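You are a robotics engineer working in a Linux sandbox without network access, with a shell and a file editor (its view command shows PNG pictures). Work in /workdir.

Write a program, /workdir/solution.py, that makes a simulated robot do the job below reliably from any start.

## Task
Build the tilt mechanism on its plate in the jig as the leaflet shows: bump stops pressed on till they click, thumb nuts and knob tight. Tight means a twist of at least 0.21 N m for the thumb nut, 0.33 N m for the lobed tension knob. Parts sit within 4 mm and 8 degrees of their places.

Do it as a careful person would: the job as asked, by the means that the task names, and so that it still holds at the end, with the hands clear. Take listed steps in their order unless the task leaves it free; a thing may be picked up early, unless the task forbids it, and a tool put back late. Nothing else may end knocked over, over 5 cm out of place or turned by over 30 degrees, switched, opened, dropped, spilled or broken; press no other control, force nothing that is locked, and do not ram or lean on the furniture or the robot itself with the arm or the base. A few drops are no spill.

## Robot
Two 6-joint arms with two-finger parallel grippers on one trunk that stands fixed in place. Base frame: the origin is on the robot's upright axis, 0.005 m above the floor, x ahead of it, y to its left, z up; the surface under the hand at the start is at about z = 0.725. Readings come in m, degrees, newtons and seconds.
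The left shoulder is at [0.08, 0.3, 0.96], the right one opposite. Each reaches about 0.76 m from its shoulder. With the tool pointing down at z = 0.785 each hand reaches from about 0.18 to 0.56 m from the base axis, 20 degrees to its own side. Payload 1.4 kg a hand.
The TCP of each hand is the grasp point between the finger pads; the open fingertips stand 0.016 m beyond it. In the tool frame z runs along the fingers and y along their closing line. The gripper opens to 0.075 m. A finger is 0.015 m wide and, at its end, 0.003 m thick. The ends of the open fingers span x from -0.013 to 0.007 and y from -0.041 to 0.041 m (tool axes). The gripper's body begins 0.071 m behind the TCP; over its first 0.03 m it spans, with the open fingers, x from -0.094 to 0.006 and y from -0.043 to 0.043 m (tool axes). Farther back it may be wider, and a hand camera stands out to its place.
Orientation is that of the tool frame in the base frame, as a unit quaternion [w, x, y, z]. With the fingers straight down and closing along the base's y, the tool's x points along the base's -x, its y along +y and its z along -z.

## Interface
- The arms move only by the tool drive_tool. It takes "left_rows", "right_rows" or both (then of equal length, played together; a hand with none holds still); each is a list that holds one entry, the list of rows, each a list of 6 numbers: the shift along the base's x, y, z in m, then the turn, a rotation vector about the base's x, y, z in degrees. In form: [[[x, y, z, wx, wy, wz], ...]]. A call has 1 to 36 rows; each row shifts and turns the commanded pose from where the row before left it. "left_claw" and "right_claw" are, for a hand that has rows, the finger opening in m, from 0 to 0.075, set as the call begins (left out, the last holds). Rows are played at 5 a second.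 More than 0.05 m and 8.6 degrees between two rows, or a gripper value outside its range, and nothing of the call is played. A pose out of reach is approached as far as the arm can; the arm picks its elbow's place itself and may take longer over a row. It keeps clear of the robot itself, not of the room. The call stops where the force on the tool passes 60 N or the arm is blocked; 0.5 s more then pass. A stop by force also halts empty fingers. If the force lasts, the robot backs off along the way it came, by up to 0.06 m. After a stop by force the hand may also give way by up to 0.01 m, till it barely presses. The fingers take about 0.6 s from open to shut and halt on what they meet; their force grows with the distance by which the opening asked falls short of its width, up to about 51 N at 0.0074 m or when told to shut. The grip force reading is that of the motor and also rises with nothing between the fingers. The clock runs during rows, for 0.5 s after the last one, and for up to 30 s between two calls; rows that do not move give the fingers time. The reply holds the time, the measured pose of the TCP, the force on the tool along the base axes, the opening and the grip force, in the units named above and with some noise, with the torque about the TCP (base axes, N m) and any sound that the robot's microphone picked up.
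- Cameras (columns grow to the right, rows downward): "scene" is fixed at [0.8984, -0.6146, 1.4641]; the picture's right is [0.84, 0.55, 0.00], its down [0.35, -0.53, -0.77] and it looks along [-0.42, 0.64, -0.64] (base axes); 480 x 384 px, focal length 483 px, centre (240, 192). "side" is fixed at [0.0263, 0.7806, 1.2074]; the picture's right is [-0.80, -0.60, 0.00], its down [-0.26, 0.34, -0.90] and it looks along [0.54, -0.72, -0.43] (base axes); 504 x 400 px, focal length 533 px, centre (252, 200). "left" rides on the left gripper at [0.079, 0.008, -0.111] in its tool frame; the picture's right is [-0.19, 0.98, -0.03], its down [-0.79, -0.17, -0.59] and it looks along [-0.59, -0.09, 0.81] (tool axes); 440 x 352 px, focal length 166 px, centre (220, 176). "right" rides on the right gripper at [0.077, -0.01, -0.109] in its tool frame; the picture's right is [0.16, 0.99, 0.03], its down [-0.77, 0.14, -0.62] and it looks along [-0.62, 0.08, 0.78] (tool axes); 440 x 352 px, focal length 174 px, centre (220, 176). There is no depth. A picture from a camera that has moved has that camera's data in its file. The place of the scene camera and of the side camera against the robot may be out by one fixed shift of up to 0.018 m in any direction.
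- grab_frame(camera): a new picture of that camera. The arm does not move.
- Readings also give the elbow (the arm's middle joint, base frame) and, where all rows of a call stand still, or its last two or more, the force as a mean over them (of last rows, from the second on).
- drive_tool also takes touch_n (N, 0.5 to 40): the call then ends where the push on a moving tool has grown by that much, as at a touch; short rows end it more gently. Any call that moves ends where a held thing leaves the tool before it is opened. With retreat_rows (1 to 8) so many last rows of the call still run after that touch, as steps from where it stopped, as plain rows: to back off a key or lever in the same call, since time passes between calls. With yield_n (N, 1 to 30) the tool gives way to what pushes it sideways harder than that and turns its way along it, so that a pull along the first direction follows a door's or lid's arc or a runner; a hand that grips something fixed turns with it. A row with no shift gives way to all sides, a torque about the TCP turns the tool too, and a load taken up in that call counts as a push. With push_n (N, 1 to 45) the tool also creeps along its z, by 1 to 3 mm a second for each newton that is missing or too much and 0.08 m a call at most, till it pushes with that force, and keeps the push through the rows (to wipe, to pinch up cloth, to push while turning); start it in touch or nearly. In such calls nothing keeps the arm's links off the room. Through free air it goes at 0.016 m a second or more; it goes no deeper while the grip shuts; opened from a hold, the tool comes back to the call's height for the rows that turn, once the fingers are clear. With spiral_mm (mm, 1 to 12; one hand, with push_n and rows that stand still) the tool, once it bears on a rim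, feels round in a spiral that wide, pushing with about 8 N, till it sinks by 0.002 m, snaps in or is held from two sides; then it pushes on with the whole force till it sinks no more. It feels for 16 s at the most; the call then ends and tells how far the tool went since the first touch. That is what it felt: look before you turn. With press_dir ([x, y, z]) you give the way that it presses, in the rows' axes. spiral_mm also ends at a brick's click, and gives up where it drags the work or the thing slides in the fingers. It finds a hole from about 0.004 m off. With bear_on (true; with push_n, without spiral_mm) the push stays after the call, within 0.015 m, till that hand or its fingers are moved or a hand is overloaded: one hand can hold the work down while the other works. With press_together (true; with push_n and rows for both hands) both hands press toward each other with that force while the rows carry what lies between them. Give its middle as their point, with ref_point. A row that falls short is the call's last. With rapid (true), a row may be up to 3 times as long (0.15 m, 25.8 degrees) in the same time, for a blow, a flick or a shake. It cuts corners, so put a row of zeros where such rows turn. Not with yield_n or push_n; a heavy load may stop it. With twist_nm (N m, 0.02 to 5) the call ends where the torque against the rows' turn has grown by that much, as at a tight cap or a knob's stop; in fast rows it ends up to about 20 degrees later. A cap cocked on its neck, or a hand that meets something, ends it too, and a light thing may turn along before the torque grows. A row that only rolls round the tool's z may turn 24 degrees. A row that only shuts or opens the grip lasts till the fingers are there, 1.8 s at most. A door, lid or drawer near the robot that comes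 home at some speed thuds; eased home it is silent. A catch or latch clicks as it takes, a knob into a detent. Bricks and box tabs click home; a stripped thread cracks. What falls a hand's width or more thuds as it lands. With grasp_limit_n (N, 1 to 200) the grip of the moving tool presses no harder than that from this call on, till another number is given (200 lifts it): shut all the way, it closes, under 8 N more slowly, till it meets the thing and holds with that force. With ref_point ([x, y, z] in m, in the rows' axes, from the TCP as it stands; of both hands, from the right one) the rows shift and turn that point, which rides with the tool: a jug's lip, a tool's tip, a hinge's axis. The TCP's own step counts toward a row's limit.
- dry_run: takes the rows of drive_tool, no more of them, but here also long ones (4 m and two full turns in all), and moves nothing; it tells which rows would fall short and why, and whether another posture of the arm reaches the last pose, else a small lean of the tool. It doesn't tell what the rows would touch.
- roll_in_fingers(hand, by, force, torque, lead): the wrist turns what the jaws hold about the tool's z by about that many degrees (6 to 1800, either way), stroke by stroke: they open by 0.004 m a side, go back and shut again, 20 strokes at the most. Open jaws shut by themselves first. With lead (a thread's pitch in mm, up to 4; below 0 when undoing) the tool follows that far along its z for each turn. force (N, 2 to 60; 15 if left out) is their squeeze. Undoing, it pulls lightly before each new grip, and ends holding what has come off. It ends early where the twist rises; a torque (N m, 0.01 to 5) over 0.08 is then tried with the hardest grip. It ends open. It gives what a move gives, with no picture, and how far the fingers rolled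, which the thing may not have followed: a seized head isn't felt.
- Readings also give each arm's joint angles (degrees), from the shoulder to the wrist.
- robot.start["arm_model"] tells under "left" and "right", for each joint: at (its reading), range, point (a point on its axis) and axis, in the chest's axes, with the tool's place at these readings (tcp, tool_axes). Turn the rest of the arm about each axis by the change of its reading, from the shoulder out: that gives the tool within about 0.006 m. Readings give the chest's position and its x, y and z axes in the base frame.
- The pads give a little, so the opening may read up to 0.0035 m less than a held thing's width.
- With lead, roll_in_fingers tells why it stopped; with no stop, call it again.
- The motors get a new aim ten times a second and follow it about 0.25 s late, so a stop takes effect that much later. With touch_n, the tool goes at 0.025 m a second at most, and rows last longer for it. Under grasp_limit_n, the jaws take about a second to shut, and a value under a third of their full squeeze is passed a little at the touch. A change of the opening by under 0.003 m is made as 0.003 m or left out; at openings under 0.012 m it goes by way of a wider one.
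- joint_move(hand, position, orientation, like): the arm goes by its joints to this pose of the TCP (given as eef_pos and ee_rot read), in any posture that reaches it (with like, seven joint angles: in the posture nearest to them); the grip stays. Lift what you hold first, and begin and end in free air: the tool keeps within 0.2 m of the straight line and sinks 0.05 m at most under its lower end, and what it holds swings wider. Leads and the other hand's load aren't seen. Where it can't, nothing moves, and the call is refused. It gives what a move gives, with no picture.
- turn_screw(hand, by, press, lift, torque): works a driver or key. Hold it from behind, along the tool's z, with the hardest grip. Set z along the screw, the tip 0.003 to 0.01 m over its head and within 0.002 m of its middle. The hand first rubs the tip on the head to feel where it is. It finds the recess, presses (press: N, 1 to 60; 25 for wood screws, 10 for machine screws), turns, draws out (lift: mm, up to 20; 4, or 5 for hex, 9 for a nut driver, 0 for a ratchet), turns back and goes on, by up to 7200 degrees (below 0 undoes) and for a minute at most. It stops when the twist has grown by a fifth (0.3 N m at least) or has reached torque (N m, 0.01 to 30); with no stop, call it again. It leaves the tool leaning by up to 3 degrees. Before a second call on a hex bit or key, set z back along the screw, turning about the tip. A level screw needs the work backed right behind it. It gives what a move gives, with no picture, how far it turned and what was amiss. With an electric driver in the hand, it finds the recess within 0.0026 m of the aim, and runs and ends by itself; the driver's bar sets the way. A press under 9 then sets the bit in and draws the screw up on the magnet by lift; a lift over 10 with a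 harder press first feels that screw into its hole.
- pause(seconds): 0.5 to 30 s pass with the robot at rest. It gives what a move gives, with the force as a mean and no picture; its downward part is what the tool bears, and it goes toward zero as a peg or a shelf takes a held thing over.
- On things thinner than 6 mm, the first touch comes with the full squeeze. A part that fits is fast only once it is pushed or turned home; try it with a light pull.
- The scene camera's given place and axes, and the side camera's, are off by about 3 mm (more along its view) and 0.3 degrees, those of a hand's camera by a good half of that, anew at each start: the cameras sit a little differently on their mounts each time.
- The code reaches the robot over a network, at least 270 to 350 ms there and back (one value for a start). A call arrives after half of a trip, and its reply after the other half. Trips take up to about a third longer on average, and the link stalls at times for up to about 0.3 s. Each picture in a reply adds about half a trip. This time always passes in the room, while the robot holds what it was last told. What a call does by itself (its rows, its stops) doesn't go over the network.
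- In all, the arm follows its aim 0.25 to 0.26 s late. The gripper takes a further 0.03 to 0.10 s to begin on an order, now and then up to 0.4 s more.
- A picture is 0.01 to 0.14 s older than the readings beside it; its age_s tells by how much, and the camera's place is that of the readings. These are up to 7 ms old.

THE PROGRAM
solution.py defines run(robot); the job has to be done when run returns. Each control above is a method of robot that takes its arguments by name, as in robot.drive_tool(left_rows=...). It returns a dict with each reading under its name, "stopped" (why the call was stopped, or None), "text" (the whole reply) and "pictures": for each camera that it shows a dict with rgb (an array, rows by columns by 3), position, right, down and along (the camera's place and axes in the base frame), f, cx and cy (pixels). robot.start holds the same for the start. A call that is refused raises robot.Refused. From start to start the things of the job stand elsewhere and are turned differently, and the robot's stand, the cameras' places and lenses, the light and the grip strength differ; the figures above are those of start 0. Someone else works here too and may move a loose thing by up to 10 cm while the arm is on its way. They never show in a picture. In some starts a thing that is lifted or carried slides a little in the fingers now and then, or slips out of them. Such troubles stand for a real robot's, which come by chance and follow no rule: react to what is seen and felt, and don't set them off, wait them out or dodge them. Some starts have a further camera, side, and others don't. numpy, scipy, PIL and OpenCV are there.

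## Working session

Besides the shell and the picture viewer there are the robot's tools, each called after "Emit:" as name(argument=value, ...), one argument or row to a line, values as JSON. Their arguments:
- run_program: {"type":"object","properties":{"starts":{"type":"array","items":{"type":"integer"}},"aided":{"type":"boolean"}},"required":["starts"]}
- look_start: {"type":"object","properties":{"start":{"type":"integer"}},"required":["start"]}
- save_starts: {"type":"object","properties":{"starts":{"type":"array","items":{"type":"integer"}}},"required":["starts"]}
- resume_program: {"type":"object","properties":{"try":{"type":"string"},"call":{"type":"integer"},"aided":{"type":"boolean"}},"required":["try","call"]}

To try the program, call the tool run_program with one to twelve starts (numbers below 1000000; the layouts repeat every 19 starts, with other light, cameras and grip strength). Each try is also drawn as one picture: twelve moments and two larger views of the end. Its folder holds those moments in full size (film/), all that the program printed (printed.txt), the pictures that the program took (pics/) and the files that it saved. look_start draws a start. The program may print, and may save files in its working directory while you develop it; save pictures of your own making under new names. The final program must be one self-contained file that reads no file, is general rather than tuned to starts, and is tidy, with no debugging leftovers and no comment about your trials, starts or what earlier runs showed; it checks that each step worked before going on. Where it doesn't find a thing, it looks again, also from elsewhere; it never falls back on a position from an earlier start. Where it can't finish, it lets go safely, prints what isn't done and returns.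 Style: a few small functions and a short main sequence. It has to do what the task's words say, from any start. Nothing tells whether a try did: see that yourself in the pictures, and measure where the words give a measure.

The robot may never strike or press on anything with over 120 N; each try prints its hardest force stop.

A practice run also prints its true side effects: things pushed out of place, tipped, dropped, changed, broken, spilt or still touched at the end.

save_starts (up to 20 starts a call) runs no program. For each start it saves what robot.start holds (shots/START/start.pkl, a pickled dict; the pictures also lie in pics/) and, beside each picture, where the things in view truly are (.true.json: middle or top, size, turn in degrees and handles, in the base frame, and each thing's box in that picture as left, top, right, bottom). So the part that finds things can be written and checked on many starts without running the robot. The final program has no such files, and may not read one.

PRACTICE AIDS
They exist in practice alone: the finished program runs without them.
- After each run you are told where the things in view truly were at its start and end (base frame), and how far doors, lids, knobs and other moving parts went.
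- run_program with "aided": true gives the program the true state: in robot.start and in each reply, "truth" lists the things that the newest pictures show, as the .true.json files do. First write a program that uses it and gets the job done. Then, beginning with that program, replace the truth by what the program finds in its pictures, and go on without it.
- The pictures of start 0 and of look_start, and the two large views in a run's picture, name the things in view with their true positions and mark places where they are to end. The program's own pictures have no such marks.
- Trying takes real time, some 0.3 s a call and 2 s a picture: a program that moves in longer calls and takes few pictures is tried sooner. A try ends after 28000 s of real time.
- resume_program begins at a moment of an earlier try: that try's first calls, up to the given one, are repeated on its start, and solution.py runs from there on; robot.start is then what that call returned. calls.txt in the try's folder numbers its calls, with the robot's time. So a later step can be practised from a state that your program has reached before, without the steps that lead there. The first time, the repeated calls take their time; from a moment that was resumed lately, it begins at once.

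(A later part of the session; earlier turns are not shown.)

```bash
cd /workdir && ls && wc -l src/*.py dev/*.py
```

```text
dev
leaflet.png
mont.py
old
pics
runs
shots
solution.py
src
start0
tmp
up.py
  138 src/a_geometry.py
  100 src/b_belief.py
  172 src/c_view.py
   97 src/d_shape.py
  156 src/e_parts.py
  152 src/f_hand.py
  153 src/g_plan.py
  134 src/h_find.py
   88 src/i_bench.py
  171 src/j_work.py
   93 dev/ba.py
   49 dev/data.py
   44 dev/dry.py
   80 dev/exp.py
   20 dev/harness.py
   37 dev/inst.py
   38 dev/kin.py
   36 dev/main_011.py
   22 dev/replay.py
   33 dev/rig0.py
   28 dev/util.py
 1841 total
```

```bash
cd /workdir && cat src/a_geometry.py src/b_belief.py src/c_view.py
```

```text
"""Build the tilt mechanism in its jig with two arms and their hand cameras.

Lengths are in mm and angles in degrees. A pose is a 4 x 4 matrix in the base frame.
"""
from collections import namedtuple
from copy import copy

import cv2
import numpy as np
from scipy.ndimage import gaussian_filter1d
from scipy.spatial.transform import Rotation

inv, norm = np.linalg.inv, np.linalg.norm
X, Y, Z = np.eye(3)


class Failed(Exception):
    """A step did not work."""


# ---------------------------------------------------------------- poses

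def shift(vector):
    vector = np.asarray(vector, float)
    pose = np.tile(np.eye(4), vector.shape[:-1] + (1, 1))
    pose[..., :3, 3] = vector
    return pose


def turn(axis, angle=1.0):
    vector = np.asarray(angle, float)[..., None] * axis
    pose = shift(0 * vector)
    matrix = Rotation.from_rotvec(vector.reshape(-1, 3), degrees=True).as_matrix()
    pose[..., :3, :3] = matrix.reshape(vector.shape + (3,))
    return pose


def place_of(pose):
    return pose[..., :3, 3]


def turn_of(pose):
    return Rotation.from_matrix(pose[..., :3, :3]).as_rotvec(degrees=True)


def tilt_of(pose):
    return np.degrees(np.arccos(np.clip(pose[..., 2, 2], -1, 1)))


def raised(pose, height):
    return shift(np.asarray(height, float)[..., None] * Z) @ pose


def scaled(pose, factor):
    """The same pose in another unit of length."""
    return shift((factor - 1) * place_of(pose)) @ pose


def carry(pose, points):
    """Points given in a pose's own frame, as seen from outside it."""
    points = np.asarray(points, float)
    if pose.ndim == 2:
        return points @ pose[:3, :3].T + pose[:3, 3]
    return points @ np.swapaxes(pose[..., :3, :3], -1, -2) + pose[..., None, :3, 3]


def nudge(step):
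    """The pose of a shift and a rotation vector, given as six numbers."""
    return shift(step[:3]) @ turn(np.asarray(step[3:], float))


def step_between(start, end):
    """The shift and the rotation vector, in base axes, from one pose to another."""
    return np.concatenate([place_of(end) - place_of(start), turn_of(end @ inv(start))], -1)


def stepped(pose, step):
    """The pose after such a step."""
    return shift(place_of(pose)) @ nudge(step) @ shift(-place_of(pose)) @ pose


def unit(vector):
    return vector / (norm(vector, axis=-1, keepdims=True) + 1e-12)


def heading_of(vector):
    return np.degrees(np.arctan2(vector[..., 1], vector[..., 0]))


def tool_pose(place, heading, lean):
    """Fingers down, swung forward by lean; their closing line lies level, across the heading."""
    return shift(place) @ turn(Z, heading) @ turn(Y, 180 - np.asarray(lean))


# ---------------------------------------------------------------- the arm

SHOULDER = {"left": np.array([60., 300, 960]), "right": np.array([60., -300, 960])}
JOINT_AXES = np.array([Z, Y, Y, Y, X, Z])
LINKS = np.array([[20., 0, 0], [0, 0, 264], [-60, 0, 245], [0, 0, 74], [0, 0, 0], [44, 0, 167]])
JOINT_LOW, JOINT_HIGH = np.array([[-120, -88, 22, -88, -88, -118], [120, 118, 175, 88, 88, 118]])


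def link_poses(side, angles, base=np.eye(4), stretch=np.zeros(6)):
    """The pose at the end of each link; the last one is the tool's."""
    poses = [shift(SHOULDER[side]) @ base]
    for link in turn(JOINT_AXES, angles) @ shift(LINKS + stretch[:, None] * Z):
        poses.append(poses[-1] @ link)
    return np.array(poses[1:])


def joint_angles(side, pose):
    """Inverse kinematics of one or many poses; out of reach, the elbow comes out straight."""
    wrist = place_of(pose @ shift(-LINKS[5])) - SHOULDER[side]
    swing = heading_of(wrist)
    axes = (turn(Z, -swing) @ pose)[..., :3, :3]
    pitch = (np.arctan2(axes[..., 0, 2], axes[..., 2, 2]) + 0.5) % (2 * np.pi) - 0.5
    bend = -np.arcsin(np.clip(axes[..., 1, 2], -1, 1))
    roll = np.arctan2(axes[..., 1, 0], axes[..., 1, 1])
    out = norm(wrist[..., :2], axis=-1) - LINKS[0, 0] - LINKS[3, 2] * np.sin(pitch)
    up = wrist[..., 2] - LINKS[3, 2] * np.cos(pitch)
    upper, fore = norm(LINKS[1]), norm(LINKS[2])
    elbow = np.arccos(np.clip((out ** 2 + up ** 2 - upper ** 2 - fore ** 2) / (2 * upper * fore), -1, 1))
    lift = np.arctan2(out, up) - np.arctan2(fore * np.sin(elbow), upper + fore * np.cos(elbow))
    elbow = elbow + np.arctan2(-LINKS[2, 0], LINKS[2, 2])
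    return np.degrees(np.stack([np.radians(swing), lift, elbow, pitch - lift - elbow, bend, roll], -1))


def gravity_torques(side, angles):
    """Rough load on each joint in N m, which is what makes the arm sag."""
    poses = link_poses(side, angles)
    ends = place_of(poses)
    centres = np.array([(ends[0] + ends[1]) / 2, (ends[1] + ends[2]) / 2, ends[3], ends[3] + 70 * poses[5, :3, 2]])
    weights, borne_by = np.array([12, 12, 5, 8]), np.array([1, 2, 3, 5])
    torques = np.zeros(6)
    for joint in range(1, 6):
        moment = (weights * (borne_by >= joint)) @ (centres - ends[joint - 1]) / 1000
        torques[joint] = np.cross(Z, moment) @ poses[joint - 1, :3, :3] @ JOINT_AXES[joint]
    return torques
from a_geometry import *
# ---------------------------------------------------------------- what the robot believes

class Belief:
    """Kalman filter over the jig's pose and size and over the errors of both arms' readings.

    The work is described in the jig's frame: origin under the plate's middle on the board's top,
    lengths as designed. The state is the jig's x, y, z, heading and size, then ARM_DOUBT for each arm.
    """
    ARM_DOUBT = np.array([
        [3, 3, 3, 0.3, 0.9, 0.3],  # the shoulder's pose
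        [1.5, 1.5, 1.5, 2.5, 2.5, 2.5],  # joint offsets
        [0, 0.1, 0.06, 0.4, 0.4, 0],  # sag for each N m
        [0, 2.5, 2.5, 1, 0, 1],  # link lengths
        [1.5, 1.5, 2.2, 0.17, 0.17, 0.17],  # the camera's seat
        [0.12, 0.1, 0.1, 0.08, 0.1, 0.1]])  # play
    ARM = {"left": 5, "right": 41}

    def __init__(self):
        self.mean = np.r_[520, 0, 740, 0, 0.95, np.zeros(72)]
        self.cover = np.diag(np.r_[20, 20, 10, 4, 0.03, self.ARM_DOUBT.ravel(), self.ARM_DOUBT.ravel()] ** 2)

    @property
    def size(self):
        return self.mean[4]

    def to_base(self, pose):
        return shift(self.mean[:3]) @ turn(Z, self.mean[3]) @ scaled(pose, self.size)

    def to_jig(self, pose):
        return scaled(turn(Z, -self.mean[3]) @ shift(-self.mean[:3]) @ pose, 1 / self.size)

    def errors(self, side):
        return self.mean[self.ARM[side]:][:36].reshape(6, 6)

    def tool(self, side, reading):
        """Where in the jig's frame a tool is that reads this pose."""
        base, offset, sag, stretch, _, play = self.errors(side)
        angles = joint_angles(side, reading)
        bent = link_poses(side, angles + offset + sag * gravity_torques(side, angles) + play, nudge(base), stretch)
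        return self.to_jig(bent[-1] @ inv(link_poses(side, angles)[-1]) @ reading)

    def reading(self, side, pose):
        """What the tool reads when it is at this pose in the jig's frame."""
        reading = wanted = self.to_base(pose)
        for _ in range(4):
            reading = reading @ inv(self.to_base(self.tool(side, reading))) @ wanted
        return reading

    def seat(self, side, mount):
        """The camera's pose on its tool."""
        return scaled(mount @ nudge(self.errors(side)[4]), 1 / self.size)

    def expect(self, side, reading, mount):
        """The camera's pose in the jig's frame, and how it changes with the state."""
        pose, slope = self.tool(side, reading) @ self.seat(side, mount), np.zeros((6, len(self.mean)))
        for i in np.r_[0:5, self.ARM[side] + np.flatnonzero(self.ARM_DOUBT)]:
            self.mean[i] += 1e-4
            slope[:, i] = step_between(pose, self.tool(side, reading) @ self.seat(side, mount)) / 1e-4
            self.mean[i] -= 1e-4
        return pose, slope

    def gain(self, slope, weight):
        return self.cover @ slope.T @ inv(np.eye(len(slope)) + weight @ slope @ self.cover @ slope.T) @ weight

    def narrow(self, gain, slope):
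        self.cover = self.cover - gain @ slope @ self.cover
        self.cover = (self.cover + self.cover.T) / 2

    def learn(self, side, reading, mount, seen, weight):
        """Take in a camera pose found in a picture; weight is the picture's information on it."""
        prior = self.mean.copy()
        for _ in range(4):
            pose, slope = self.expect(side, reading, mount)
            miss, gain = step_between(pose, seen), self.gain(slope, weight)
            self.mean = prior + gain @ (miss + slope @ (self.mean - prior))
            if norm(miss) < 4:
                break
        self.narrow(gain, slope)

    def learn_seat(self, side, mount, miss, weight):
        """Take in how far from their place the fingers show in the hand's own picture."""
        slope = np.zeros((3, len(self.mean)))
        slope[:, self.ARM[side] + 24:][:, :3] = -mount[:3, :3]
        gain = self.gain(slope, weight)
        self.mean = self.mean + gain @ miss
        self.narrow(gain, slope)

    def moved(self, side, change):
        """The play of each joint is forgotten as far as the arm has moved."""
        play = np.arange(30, 36) + self.ARM[side]
        keep = np.ones(len(self.mean))
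        keep[play] = np.exp(-0.1 - (np.abs(change) + np.abs(change).mean()) / 10)
        self.mean = self.mean * keep
        self.cover = self.cover * np.outer(keep, keep)
        self.cover[play, play] += (1 - keep[play] ** 2) * self.ARM_DOUBT[5] ** 2

    def doubt_jig(self, amount):
        """The jig lies loose on the table and may have slid by about this much."""
        self.cover[[0, 1, 3], [0, 1, 3]] += (amount * np.array([1, 1, 0.25])) ** 2
from b_belief import *
# ---------------------------------------------------------------- pictures and the jig in them

PLATE_TOP, TABLE = 4, -12
BOARD = np.array([(180., -400), (180, 400), (-120, 400), (-120, -400)])
PLATE = np.array([(85., -120), (85, -92), (56, -60), (56, 20), (85, 46.3), (85, 120)])
PLATE = np.r_[PLATE, PLATE[::-1] * [-1, 1]]
PLATE_EDGES = {1: (.08, .92), 2: (.04, .96), 3: (.08, .92), 4: (.04, .36), 5: (.06, .18), 11: (.06, .18)}


def camera_pose(picture):
    pose = shift(1000 * np.array(picture["position"]))
    axes = np.array([picture["right"], picture["down"], picture["along"]]).T
    pose[:3, :3] = Rotation.from_matrix(axes).as_matrix()
    return pose


class View:
    """A picture with its camera's pose in the jig's frame; free marks what the hand doesn't hide."""

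    def __init__(self, picture, pose):
        self.pixels = np.array(picture["rgb"], np.uint8)
        self.focal, self.centre = picture["f"], np.array([picture["cx"], picture["cy"]]) - 0.5
        self.pose = pose
        self.free = np.pad(np.ones(np.subtract(self.pixels.shape[:2], 4), np.uint8), 2)

    @property
    def rgb(self):
        return np.float32(self.pixels)

    def depth(self, points):
        return (points - place_of(self.pose)) @ self.pose[:3, 2]

    def project(self, points):
        local = (points - place_of(self.pose)) @ self.pose[:3, :3]
        return self.focal * local[..., :2] / np.maximum(local[..., 2:], 1) + self.centre

    def without(self, solids):
        """The same view, but blind where these solids are."""
        view = copy(self)
        view.free = self.free.copy()
        for corners in (solid.reshape(-1, 3) for solid in solids if self.depth(solid).max() > 10):
            hull = cv2.convexHull(self.project(corners).clip(-4000, 4000).round().astype(np.int32))
            cv2.fillConvexPoly(view.free, hull, 0)
            cv2.polylines(view.free, [hull], True, 0, 3)
        return view

    def shows(self, pixels):
        return sample(self.free, pixels, cv2.INTER_NEAREST) > 0

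    def across(self, points, outward, along):
        """The unit normals in the picture of edges that run through these points."""
        pixels = self.project(points)
        normals = unit(self.project(points + along) - pixels)[..., ::-1] * [1, -1]
        return normals * np.sign(np.sum((self.project(points + outward) - pixels) * normals, -1))[..., None]

    def slopes(self, points, normals):
        """How many pixels each edge moves along its normal for a mm that its point moves."""
        local = (points - place_of(self.pose)) @ self.pose[:3, :3]
        back = -np.sum(normals * local[:, :2], 1) / local[:, 2]
        return (np.c_[normals, back] * self.focal / local[:, 2:]) @ self.pose[:3, :3].T


def sample(image, pixels, method=cv2.INTER_LINEAR):
    """The image's values at an array of pixel places."""
    flat = np.asarray(pixels, np.float32).reshape(-1, 2).clip(-4000, 4000)
    grid = np.resize(flat, (len(flat) // 256 + 1, 256, 2))
    values = cv2.remap(image, grid, None, method, borderMode=cv2.BORDER_REPLICATE)
    return values.reshape((-1,) + image.shape[2:])[:len(flat)].reshape(pixels.shape[:-1] + image.shape[2:])


def woodness(rgb):
    red, blue = rgb[..., 0], rgb[..., 2]
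    return np.clip(5 * (red - blue) / (red + blue + 40), 0, 1)


def edge_profiles(image, pixels, normals, reach):
    """Offsets along the normals, and the height of the image's step at each of them."""
    pitch, blur = (0.5, 0.8) if reach < 6 else (1.0, 2.5)
    offsets = np.arange(-reach - 3 * blur, reach + 3 * blur + 0.01, pitch)
    line = pixels[:, None] + normals[:, None] * offsets[:, None]
    aside = (normals[:, ::-1] * [1, -1])[:, None]
    values = sum(sample(image, line + k * aside, cv2.INTER_CUBIC) for k in (-1, 0, 1)) / 3
    return offsets, gaussian_filter1d(values, blur / pitch, axis=1, order=1) * 2.5 * blur / pitch


def strongest(offsets, steps, reach):
    """The offset and height of each profile's best step; the height is 0 where it has no peak."""
    best = np.where(np.abs(offsets) <= reach, steps * (1 - 0.3 * (offsets / reach) ** 2), -np.inf).argmax(1)
    before, peak, after = (steps[np.arange(len(best)), best + k] for k in (-1, 0, 1))
    between = np.clip(0.5 * (before - after) / np.minimum(before - 2 * peak + after, -1e-9), -1, 1)
    return offsets[best] + between * (offsets[1] - offsets[0]), peak * (peak >= np.maximum(before, after))


def jig_outline():
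    """Points on the plate's and the board's outline: place, direction, and the height of the edge's foot."""
    pieces = [(BOARD[i], BOARD[(i + 1) % 4], (.01, .99), 0, -10.6, 8) for i in range(4)]
    for i, span in PLATE_EDGES.items():
        a, b = PLATE[i], PLATE[(i + 1) % 12]
        pieces += [(a, b, span, PLATE_TOP, 0, 3), (b * [-1, 1], a * [-1, 1], 1 - np.array(span), PLATE_TOP, 0, 3)]
    rows = [[*(a + t * (b - a)), top, *unit(b - a), 0, foot] for a, b, span, top, foot, gap in pieces
            for t in np.linspace(*span, int(norm(b - a) * abs(span[1] - span[0]) / gap) + 1)]
    return np.split(np.array(rows), [3, 6], axis=1)


JIG_OUTLINE = jig_outline()


def jig_edges(view, reach):
    """The outline's points that show as edges: the points, the pixels found and their normals."""
    points, along, foot = JIG_OUTLINE
    outward, on_plate = np.cross(along, Z), points[:, 2] > 0
    facing = np.sum((place_of(view.pose) - points) * outward, 1) > 0
    points = np.where(facing[:, None], np.c_[points[:, :2], foot], points)
    pixels, normals = view.project(points), view.across(points, outward, along)
    keep = view.shows(pixels) & (view.depth(points) > 30)
    points, pixels, normals, on_plate = points[keep], pixels[keep], normals[keep], on_plate[keep]
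    if len(points) < 10:
        return points, pixels, normals
    red, _, blue = cv2.split(view.rgb)
    layers = np.dstack([red / 100, (blue - red) / 50]) if reach < 6 else woodness(view.rgb)[..., None] * np.float32([1, -1])
    offsets, steps = edge_profiles(layers, pixels, normals, reach)
    offsets, heights = strongest(offsets, np.where(on_plate[:, None], steps[..., 0], steps[..., 1]), reach)
    good = heights > 0.25
    return points[good], (pixels + normals * (offsets + 0.18)[:, None])[good], normals[good]


def track_jig(view, cover):
    """Move the view's pose till the jig's outline lies on its edges.

    Returns the picture's information on that pose and how many points agree.
    """
    expected, weight, agree = view.pose, np.zeros((6, 6)), 0
    doubt = np.sqrt(np.trace(cover[:3, :3]) + 9 * np.trace(cover[3:, 3:]))
    for reach in [r for r in (40, 30, 20, 12, 8) if r < 4 * doubt] + [5, 3, 2.5]:
        points, found, normals = jig_edges(view, reach)
        if len(points) < 10:
            return np.zeros((6, 6)), 0
        spread = max(reach / 6, 0.4)
        for _ in range(4):
            miss = np.sum((view.project(points) - found) * normals, 1)
            slopes = view.slopes(points, normals)
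            slopes = np.c_[-slopes, np.radians(np.cross(slopes, points - place_of(view.pose)))]
            trust = 0.5 / (spread ** 2 + miss ** 2)
            weight = slopes.T @ (slopes * trust[:, None])
            pull = slopes.T @ (trust * miss) + inv(cover) @ step_between(expected, view.pose)
            view.pose = stepped(view.pose, -np.linalg.solve(weight + inv(cover), pull))
        agree = np.sum(np.abs(miss) < 0.7)
    return weight, agree


def plan_points(xs, ys, height):
    """A level grid of points: rows run along x, columns along y."""
    return np.stack(np.broadcast_arrays(xs[:, None], ys[None, :], float(height)), -1)


def search_jig(view, reach):
    """Where the jig's pattern of wood fits best, as a pose in the frame that the view now has."""
    xs, ys = np.arange(-200 - reach, 261 + reach, 4.), np.arange(-480 - reach, 481 + reach, 4.)
    points = plan_points(xs, ys, 0)
    pixels = view.project(points)
    wood = (sample(woodness(view.rgb), pixels) - 0.4) * (view.shows(pixels) & (view.depth(points) > 30))
    fits = []
    for heading in np.arange(-24, 25, 2.):
        pattern = np.full((116, 241), -0.5, np.float32)
        for outline, value in ((BOARD, 1), (PLATE, -3)):
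            corners = (outline @ turn(Z, heading)[:2, :2].T + [200, 480]) / 4
            cv2.fillPoly(pattern, [corners[:, ::-1].round().astype(np.int32)], value)
        _, score, _, (column, row) = cv2.minMaxLoc(cv2.matchTemplate(np.float32(wood), pattern, cv2.TM_CCORR))
        fits.append((score, 4 * row - reach, 4 * column - reach, heading))
    _, x, y, heading = max(fits)
    return shift([x, y, 0]) @ turn(Z, heading)
```

```bash
cd /workdir && cat src/d_shape.py src/e_parts.py src/f_hand.py
```

```text
from c_view import *
# ---------------------------------------------------------------- shapes, and fitting them to pictures

def circle(count=24):
    return carry(turn(Z, np.arange(count) * 360 / count), [X / 2])[:, 0, :2]


def loft(outline, *levels):
    """A solid as a stack of counter-clockwise rings: the outline at each scale and height."""
    return np.array([np.c_[scale * np.array(outline), np.full(len(outline), z)] for scale, z in levels])


def drum(diameter, low, high, x=0, y=0):
    return loft(circle(12 if diameter < 10 else 24), (diameter, low), (diameter, high)) + [x, y, 0]


def block(xs, ys, zs):
    return loft([(xs[0], ys[0]), (xs[1], ys[0]), (xs[1], ys[1]), (xs[0], ys[1])], (1, zs[0]), (1, zs[1]))


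def rod(*levels):
    return carry(turn(Y, 90), loft(circle(), *levels))


def edges_of(solid, hole):
    """Rows of a point on an edge, its direction, the normals of its two faces, its length and whether it is sharp."""
    runs = np.roll(solid, -1, 1) - solid
    up = unit(np.cross(solid[0], runs[0]).sum(0)) + 0 * solid[:1]
    sides = unit(np.cross(runs[:-1], np.diff(solid, axis=0)))
    faces = np.r_[-up, up][:len(solid)] if hole else np.r_[-up, sides, up]
    edges = [(solid, runs, faces, faces)] if hole else [
        (solid, runs, faces[1:], faces[:-1]), (solid[:-1], np.diff(solid, axis=0), np.roll(sides, 1, 1), sides)]
    rows = []
    for start, run, first, second in np.concatenate([np.stack(edge, -2).reshape(-1, 4, 3) for edge in edges]):
        count = int(norm(run) / min(3.5 + norm(run) / 25, 10)) + 1
        if hole or np.cross(first, second) @ run > 1e-6:
            rows += [np.r_[start + (k + 0.5) / count * run, unit(run), first, second, norm(run) / count,
                           hole or first @ second < 0.6] for k in range(count)]
    return rows


class Shape:
    """Solids, the holes through them, and solids that are mostly out of sight."""

    def __init__(self, solids, holes=(), hidden=()):
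        self.solids = [*solids, *hidden]
        self.corners = np.concatenate([solid.reshape(-1, 3) for solid in self.solids])
        rows = np.array(sum([edges_of(s, False) for s in solids] + [edges_of(h, True) for h in holes], []))
        self.points, self.along, self.first, self.second = np.split(rows[:, :12], 4, axis=1)
        self.length, self.sharp = rows[:, 12], rows[:, 13] > 0

    def edges(self, poses, view):
        """The edge points that face a view: whose pose they are, their places, normals in the picture, lengths in pixels."""
        sight = carry(inv(poses), [place_of(view.pose)]) - self.points
        first, second = np.sum(sight * self.first, -1) > 0, np.sum(sight * self.second, -1) > 0
        owner, index = np.nonzero((first != second) | (first & self.sharp))
        points, along = (np.einsum("nij,nj->ni", poses[owner, :3, :3], local[index]) for local in (self.points, self.along))
        points += place_of(poses)[owner]
        run = view.project(points + along) - view.project(points)
        return owner, points, unit(run)[:, ::-1] * [1, -1], norm(run, axis=1) * self.length[index]


def find_edges(shape, pose, view, reach):
    """The shape's edge points with the pixels found for them, their normals and weights."""
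    _, points, normals, length = shape.edges(pose[None], view)
    pixels = view.project(points)
    keep = view.shows(pixels) & (view.depth(points) > 30)
    points, normals, pixels, weights = points[keep], normals[keep], pixels[keep], (np.minimum(length, 3) / 3)[keep]
    if not keep.any():
        return points, pixels, normals, weights, weights
    offsets, steps = edge_profiles(view.rgb, pixels, normals, reach)
    offsets, heights = strongest(offsets, norm(steps, axis=-1), reach)
    return points, pixels + normals * offsets[:, None], normals, weights, heights ** 2 / (heights ** 2 + 25 ** 2)


def fit_shape(shape, pose, views, cover, reaches=(3, 2, 1.5, 1.5), expected=None):
    """Move a shape onto its edges in the views; cover tells how far it may be from where it is expected.

    Returns the pose, the pictures' information on it and the share of edges that were found.
    """
    expected = pose if expected is None else expected
    for reach in reaches:
        found = [(view, *find_edges(shape, pose, view, reach)) for view in views]
        start, spread = pose, max(reach / 4, 0.4)
        for _ in range(3):
            weight, pull, agree, total = np.zeros((6, 6)), inv(cover) @ step_between(expected, pose), 0, 1e-9
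            for view, points, pixels, normals, share, clear in found:
                points = carry(pose @ inv(start), points)
                miss = np.sum((view.project(points) - pixels) * normals, 1)
                slopes = view.slopes(points, normals)
                slopes = np.c_[slopes, np.radians(np.cross(points - place_of(pose), slopes))]
                trust = share * clear / (spread ** 2 + miss ** 2)
                weight += slopes.T @ (slopes * trust[:, None])
                pull += slopes.T @ (trust * miss)
                agree, total = agree + np.sum(share * clear * (np.abs(miss) < 0.8)), total + share.sum()
            pose = stepped(pose, -np.linalg.solve(weight + inv(cover), pull))
    return pose, weight, agree / total
from d_shape import *
# ---------------------------------------------------------------- the jig and the parts

STUDS = [(28, 88), (-28, 88), (28, -80), (-28, -80)]
LONG_STUD = (0, -32)
FIXTURES = [
    loft(BOARD, (1, TABLE), (1, 0)), loft(PLATE, (1, 0), (1, PLATE_TOP)), drum(8, 0, 99, *LONG_STUD), drum(6, 0, 15, 0, 32),
    *[drum(6, 0, 47, *stud) for stud in STUDS],
    *[drum(6, 0, 14, x, -32) for x in (-30, 30)],
    *[block((x - 10, x + 10), (-12, 20), (0, 10)) for x in (-30, 30)],
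    *[block((x - 2, x + 2), (46, 66), (0, 28)) for x in (-30, 70)],
    *[block((-49, 49), (y - 7, y + 7), (0, 7)) for y in (-128, 128)],
    *[block((x - 7, x + 7), (y - 12, y + 12), (0, 7)) for x in (-92, 92) for y in (-104, 90)],
    *[drum(6, 0, 12, 74, y) for y in (172, 218, 264, 310)],
    *[drum(12, 0, 15, x, y) for x, y in ((20, 215), (90, -170), (91, -235), (95, -310))],
    *[block((x - 4, x + 4), (y - 12, y + 12), (0, 22)) for x, y in ((-68, 296), (-11, 296), (-50, 365), (60, 365))],
    *[block((-36, 36), (y - 4, y + 4), (0, 12)) for y in (-216, -316)], block((-24, -16), (334, 342), (0, 18))]


def spins(count, span=360):
    return turn(Z, np.arange(count) * span / count)


SPINS, HALF_TURNS, ON_SIDE, ON_HEAD = spins(24), spins(2), turn(Y, 90), turn(Y, 180)
# Colours against the table's: the least and most of ln(red / green), ln(green / blue) and ln(brightness).
RED = [(0.5, 0.1, -1.5), (1.5, 3, 0.3)]
BRASS = [(0.1, 0.45, -2), (0.55, 3, 0.6)]
BLUE = [(-1.5, -1, -1.8), (0.05, -0.15, 0)]
WHITE = [(-0.05, -0.07, -0.55), (0.11, 0.15, 0.7)]
BLACK = [(-0.15, -0.15, -2.5), (0.2, 0.25, -0.75)]
SLATE = [(-0.12, -0.16, -1.2), (0.04, 0.02, -0.2)]
MIRROR = [(-0.06, -0.08, -1.2), (0.28, 0.45, 0.15)]


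class Kind:
    """A kind of part, standing upright on its origin.

    Each grip is a closing line (None: any line across z), the point for the pads' middle and the width there.
    Its twins are the poses in which it works the same, its rests those in which it can lie on level ground.
    """

    def __init__(self, name, colour, least_score, shape, grips, twins, rests):
        self.name, self.colour, self.least_score, self.shape, self.grips = name, np.array(colour), least_score, shape, grips
        self.twins, self.round, self.reversible = twins, len(twins) >= len(SPINS), len(twins) > len(SPINS)
        self.size = np.ptp(shape.corners, axis=0)
        self.sway = min(0.55 * np.degrees(np.arctan2(self.size[:2].min(), self.size[2])), 17)
        self.middle = (shape.corners.min(0) + shape.corners.max(0)) / 2
        self.rests = self.set_down(np.concatenate(rests))

    def set_down(self, poses):
        """These poses, shifted so that the part's middle is over the origin and its lowest point at zero height."""
        poses = shift(-carry(poses, [self.middle])[:, 0]) @ poses
        return shift(-carry(poses, self.shape.corners)[..., 2].min(1)[:, None] * Z) @ poses


def tube(name, colour, least_score, width, height, bore, grip_height):
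    """A round part that works either way up."""
    return Kind(name, colour, least_score, Shape([drum(width, 0, height)], [drum(bore, 0, height)]),
                [(None, grip_height * Z, width), (None, (height - grip_height) * Z, width), (Z, height / 2 * Z, height)],
                np.r_[SPINS, SPINS @ shift(height * Z) @ ON_HEAD], [SPINS[:1], spins(12, 180) @ ON_SIDE])


SADDLE = [(-12, 0), (12, 0), (12, 22), (7.2, 22), (5.4, 18.3), (5.4, 10), (-5.4, 10), (-5.4, 18.3), (-7.2, 22), (-12, 22)]
LOBES = circle(36) * (44.6 + 3.1 * np.cos(np.arange(36) * np.pi / 3))[:, None]

STOP = Kind("bump stop", RED, 0.42, Shape([loft(circle(), (16, 0), (16, 17), (10, 21))], [drum(6.6, 0, 21)[:1]]),
            [(None, 11 * Z, 16), (Z, 10.5 * Z, 21)], SPINS, [[np.eye(4), ON_HEAD], SPINS @ ON_SIDE])
BUSH = Kind("saddle bush", WHITE, 0.36, Shape([carry(turn(Z, 90) @ turn(X, 90), loft(SADDLE, (1, -6), (1, 6)))]),
            [(Y, 16 * Z, 24), (X, 16 * Z, 12), (Z, 11 * Z, 22)], HALF_TURNS,
            [spins(12, 180), spins(12, 180) @ ON_HEAD, SPINS @ ON_SIDE, SPINS @ turn(X, 90)])
PIN = Kind("pivot pin", MIRROR, 0.3, Shape([rod((14, -42), (14, -38), (10, -38), (10, 38), (14, 38), (14, 42))]),
           [(Y, np.array([x, 0, 1.]), 10) for x in (-5, 5)], (HALF_TURNS[:, None] @ turn(X, np.arange(-18, 19, 9))).reshape(-1, 4, 4),
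           [spins(36, 180)])
SMALL_SPRING = tube("small spring", BRASS, 0.28, 12.2, 14.6, 8.5, 10)
LEVER = Kind("height lever rod", MIRROR, 0.36,
             Shape([rod((8, -45), (8, -39), (14, -39), (14, -35), (8, -35), (8, -25), (14, -25), (14, -21), (8, -21), (8, 105)),
                    block((-7, 7), (-34, -4), (-1.5, 1.5)), block((105, 139), (-10.5, 10.5), (-3, 3))]),
             [(Y, np.array([35, 0, 1.]), 8)], SPINS[:1], [spins(96)])
SLEEVE = tube("spacer sleeve", MIRROR, 0.38, 14, 30, 6.5, 21)
COVER = Kind("mechanism cover", SLATE, 0.45,
             Shape([block((-42, 42), (-99, 99), (0, 4)), drum(38, 4, 30, 0, 28)],
                   [drum(7.5, 0, 4, x, y - 4) for x, y in STUDS] + [drum(9.3, 0, 4, 0, -36), drum(28.5, 4, 30, 0, 28)[1:]]),
             [(None, np.array([0, 28, 17.]), 38)], SPINS[:1], [spins(96)])
NUT = Kind("thumb nut", BRASS, 0.48, Shape([drum(21.6, 4, 13)], [drum(6, 0, 13)], [drum(13, 0, 4)]),
           [(None, 11 * Z, 22), (None, 7 * Z, 22), (Z, 6.5 * Z, 13)], SPINS, [[np.eye(4), ON_HEAD], SPINS @ ON_SIDE])
TENSION_SPRING = tube("tension spring", BLUE, 0.3, 21.6, 39.5, 14.5, 28)
DISC = tube("thrust disc", WHITE, 0.6, 32, 8, 9.2, 7)
KNOB = Kind("tension knob", BLACK, 0.55, Shape([loft(LOBES, (1, 9), (1, 28), (0.82, 32))], [], [drum(25, 0, 9)]),
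            [(turn(Z, angle)[:3, 0], 20 * Z, 43 if angle % 60 else 47.7) for angle in range(0, 180, 30)], spins(6),
            [spins(5, 60), spins(5, 60) @ ON_HEAD, SPINS @ ON_SIDE @ turn(Z, 30)])
COVER.rests = shift(12 * Z) @ COVER.rests

# Where the parts go, in the leaflet's order, and from how far above that they first meet their seat.
Seat = namedtuple("Seat", "kind pose depth")
SEATS = [
    *[Seat(STOP, shift([x, -32, 4]), 10) for x in (30, -30)],
    *[Seat(BUSH, shift([x, 4, 4]), 6) for x in (30, -30)],
    Seat(PIN, shift([0, 4, 19.5]), 11),
    Seat(SMALL_SPRING, shift([0, 32, 4]), 11),
    Seat(LEVER, shift([0, 56, 20.5]), 11),
    *[Seat(SLEEVE, shift([*stud, 4]), 43) for stud in STUDS],
    Seat(COVER, shift([0, 4, 34]), 65),
    *[Seat(NUT, shift([*stud, 38]), 9) for stud in STUDS],
    Seat(TENSION_SPRING, shift([*LONG_STUD, 38]), 61),
    Seat(DISC, shift([*LONG_STUD, 78]), 21),
    Seat(KNOB, shift([*LONG_STUD, 86]), 13)]
HOMES = {PIN: shift([-40, 296, 19.5]), LEVER: shift([-20, 365, 19.5]), DISC: shift([90, -235, 6])}


class Part:
    def __init__(self, kind, pose, score=1):
        self.kind, self.pose, self.score, self.fitted = kind, pose, score, False

    def overlaps(self, other):
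        """Whether either part's middle lies in or close to the other's box."""
        return any(np.all(np.abs(carry(inv(a.pose), b.middle) - a.kind.middle) < a.kind.size / 2 + 4)
                   for a, b in ((self, other), (other, self)))

    @property
    def middle(self):
        return carry(self.pose, self.kind.middle)

    @property
    def solids(self):
        return [carry(self.pose, solid) for solid in self.kind.shape.solids]


class Ground:
    """A map of the heights of the table, the jig and these parts: half mm over the table for each square mm."""
    CORNER, SIZE = np.array([-450, -700]), (950, 1400)

    def __init__(self, parts=()):
        self.maps = {0: np.zeros(self.SIZE, np.uint8)}
        for solid in sorted(FIXTURES + sum([part.solids for part in parts], []), key=lambda s: s[..., 2].max()):
            rings = (solid[..., :2] - self.CORNER)[..., ::-1].round().astype(np.int32)
            outline = rings[0] if np.ptp(rings, axis=0).max() < 1 else cv2.convexHull(rings.reshape(-1, 2))
            cv2.fillPoly(self.maps[0], [outline], 2 * float(solid[..., 2].max() - TABLE))

    def height(self, points, margin=0):
        """The greatest height within the margin round each point, or the least for a margin below zero."""
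        if margin not in self.maps:
            disc = cv2.getStructuringElement(cv2.MORPH_ELLIPSE, (2 * abs(margin) + 1,) * 2)
            self.maps[margin] = (cv2.dilate if margin > 0 else cv2.erode)(self.maps[0], disc)
        rows, columns = ((points[..., k] + (0.5 - self.CORNER[k])).astype(int).clip(0, self.SIZE[k] - 1) for k in (0, 1))
        return self.maps[margin][rows, columns] / 2 + TABLE

    def floor(self, points):
        """The height without what is too narrow to stand on."""
        if "floor" not in self.maps:
            self.maps["floor"] = cv2.morphologyEx(self.maps[0], cv2.MORPH_OPEN, np.ones((25, 25)))
        return self.height(points, "floor")

    def headroom(self, poses, points, margin):
        """How far each pose could sink before one of its points comes down on something."""
        points = carry(poses, points)
        return (points[..., 2] - self.height(points, margin)).min(-1)
from e_parts import *
# ---------------------------------------------------------------- the hands

def finger_solids(outline, gap):
    """A piece of both fingers, from its corners' x and z in the tool's frame and the thickness there."""
    x, z, thickness = np.array(outline, float).T
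    finger = np.array([np.c_[x, 0 * x + gap / 2, z], np.c_[x, thickness + gap / 2, z]])
    return [finger, (finger * [1, -1, 1])[::-1]]


def fingers_shown(gap):
    """The fingers' ends as the hand's camera sees them, then their roots."""
    return (finger_solids([(6, -25, 10.3), (-35.6, -25, 10.3), (-6.7, 15, 2.4), (6, 15, 2.4)], gap + 0.7)
            + finger_solids([(6, -70, 32), (-100, -70, 26), (-100, -52, 26), (-40, -22, 10), (6, -22, 10)], gap))


def skin(solid, pitch):
    """Points all over a solid with four corners to a ring."""
    counts = [int(norm(np.diff(solid.reshape(2, 4, 3)[:, [0, 1, 3, 2]].reshape(2, 2, 2, 3), axis=k), axis=-1).max() / pitch) + 2
              for k in range(3)]
    shares = np.stack(np.meshgrid(*[np.linspace(0, 1, count) for count in counts]), -1).reshape(-1, 3)
    a, b, c = shares[((shares == 0) | (shares == 1)).any(1)].T
    return np.einsum("in,jn,ijk->nk", [1 - a, a], [(1 - b) * (1 - c), (1 - b) * c, b * c, b * (1 - c)], solid)


def hand_points(gap, mount):
    """Points on the fingertips, and on the rest of the gripper and its camera, in the tool's frame."""
    tips = finger_solids([(6, -8, 7.5), (-29, -8, 7.5), (-6.5, 16, 3), (6, 16, 3)], gap)
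    rest = (finger_solids([(6, -25, 11), (-45, -25, 11), (-29, -8, 7.5), (6, -8, 7.5)], gap)
            + finger_solids([(6, -62, 24), (-70, -44, 16), (-45, -25, 11), (6, -25, 11)], gap)
            + finger_solids([(-60, -66, 16), (-97, -66, 16), (-97, -54, 16), (-70, -44, 16)], gap)
            + [block((-94, 6), (-44, 44), (-76, -70)), block((0, 75), (-9, 9), (-113, -106)), block((-76, -12), (-32, 32), (-200, -76)),
               carry(mount, block((-12, 12), (-12, 12), (-12, 12)))])
    return np.concatenate([skin(s, 4) for s in tips]), np.concatenate([skin(s, 8 if s[..., 2].min() > -150 else 25) for s in rest])


class Hand:
    """One arm with its gripper and camera; it takes and gives poses in the jig's frame."""

    def __init__(self, robot, belief, side):
        self.robot, self.belief, self.side = robot, belief, side
        self.reading = None
        self.take(robot.start)
        self.aim = self.reading
        self.mount = inv(self.reading) @ camera_pose(robot.start["pictures"][side])
        self.part, self.hold, self.white, self.parked, self.outlines = None, None, None, False, {}

    def take(self, reply):
        before, self.reply = self.reading, reply
        w, x, y, z = self.read("ee_rot")
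        self.reading = shift(1000 * self.read("eef_pos"))
        self.reading[:3, :3] = Rotation.from_quat([x, y, z, w]).as_matrix()
        if before is not None:
            self.belief.moved(self.side, joint_angles(self.side, self.reading) - joint_angles(self.side, before))

    def read(self, name):
        return np.array(self.reply[f"{self.side}_{name}"])

    @property
    def pose(self):
        return self.belief.tool(self.side, self.reading)

    @property
    def gap(self):
        return 1000 * self.read("gripper_width") / self.belief.size

    def angles(self, poses):
        """The joint angles that reach these poses, near enough for planning."""
        return joint_angles(self.side, self.belief.to_base(poses)) - self.belief.errors(self.side)[1]

    def slack(self, poses):
        """How many degrees the joint that is nearest its limit has left."""
        angles = self.angles(poses)
        return np.minimum(angles - JOINT_LOW, JOINT_HIGH - angles).min(-1)

    def points(self, gap):
        gap = round(gap * self.belief.size)
        if gap not in self.outlines:
            self.outlines[gap] = hand_points(gap, self.mount)
        return [points / self.belief.size for points in self.outlines[gap]]

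    def path(self, start, goal, speed):
        """Readings that ease from one to another: the joints turn evenly, but the climb is steady and a short way straight."""
        first, last = joint_angles(self.side, np.array([start, goal]))
        swing = np.abs(np.add.reduceat(last - first, [0, 1, 4, 5])).sum()
        count = int(max(5 * norm(place_of(goal - start)) / speed, swing / 8, np.abs(last - first).max() / 7)) + 1
        shares = np.cumsum(np.convolve(np.ones(count), np.ones(min(count, 3))))
        shares /= shares[-1]
        path = np.array([link_poses(self.side, first + t * (last - first))[-1] for t in shares])
        straight = slice(0 if norm(place_of(goal - start)[:2]) < 60 else 2, 3)
        path[:, straight, 3] = (place_of(start) + shares[:, None] * place_of(goal - start))[:, straight]
        return list(path)

    def follow(self, path, gap=None, **options):
        """Command these readings row by row, going on from the last aim; tells why it stopped, if it did."""
        if gap is not None:
            options[f"{self.side}_claw"] = float(np.clip(gap * self.belief.size / 1000, 0, 0.075))
        path = np.array([self.aim] + path)
        rows = step_between(path[:-1], path[1:]) * [1e-3, 1e-3, 1e-3, 1, 1, 1]
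        for first in range(0, len(rows), 36):
            options[f"{self.side}_rows"] = [rows[first:first + 36].tolist()]
            self.take(self.robot.drive_tool(**options))
            if self.reply["stopped"]:
                break
        self.aim = self.reading if self.reply["stopped"] else path[-1]
        return self.reply["stopped"]

    def bear(self, *poses, speed=200, rest=0, **options):
        """Aim at these poses one after the other; the soft arm presses on what holds it back."""
        path = [self.aim]
        for pose in poses:
            path += self.path(path[-1], self.belief.reading(self.side, pose), speed)
        return self.follow(path[1:] + path[-1:] * rest, **options)

    def move(self, *poses, **options):
        """Go through free air, making up for how far the arm now trails its aim."""
        self.aim = self.reading
        return self.bear(*poses, **options)

    def home_in(self, goal, within=0.7, tries=4, **options):
        """Move to a pose again and again till the arm comes to rest close to it."""
        for _ in range(tries):
            self.move(goal, speed=60, **options)
            if norm(step_between(self.pose, goal) * [1, 1, 0.6, 0.4, 0.4, 0.4]) < within:
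                break

    def find_fingers(self, picture, mount):
        shape = Shape(fingers_shown(self.gap * self.belief.size)[:2])
        shape.sharp[:], shape.length[shape.points[:, 2] < -20] = False, 0
        view = View(picture, scaled(self.belief.seat(self.side, mount), self.belief.size))
        pose, weight, agree = fit_shape(shape, np.eye(4), [view], np.diag([3, 3, 3, .01, .01, .01]) ** 2, (6, 4, 3, 2, 1.5))
        if agree > 0.6:
            self.belief.learn_seat(self.side, mount, place_of(pose), weight[:3, :3] / 4)

    def look(self, clutter):
        """Take a picture and learn from the open fingers in it, and from the jig where the clutter leaves it free."""
        picture = self.robot.grab_frame(camera=self.side)["pictures"][self.side]
        belief, mount = self.belief, inv(self.reading) @ camera_pose(picture)
        if self.gap > 65:
            self.find_fingers(picture, mount)
        pose, slope = belief.expect(self.side, self.reading, mount)
        fingers = [carry(self.pose, solid / belief.size) for solid in fingers_shown(self.gap * belief.size)]
        view = View(picture, pose).without(fingers)
        seen, cover = view.without(clutter), slope @ belief.cover @ slope.T
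        weight, view.agree = track_jig(seen, cover + slope[:, :4] @ np.diag([4, 4, 0, 0.3]) @ slope[:, :4].T)
        miss = view.miss = step_between(pose, seen.pose)
        if view.agree >= 25:
            if miss @ inv(np.eye(6) + weight @ cover) @ weight @ miss > 40:
                belief.doubt_jig(norm(miss[:2]))
            belief.learn(self.side, self.reading, mount, seen.pose, weight)
        view.hand, view.pose = self, self.pose @ belief.seat(self.side, mount)
        return view
```

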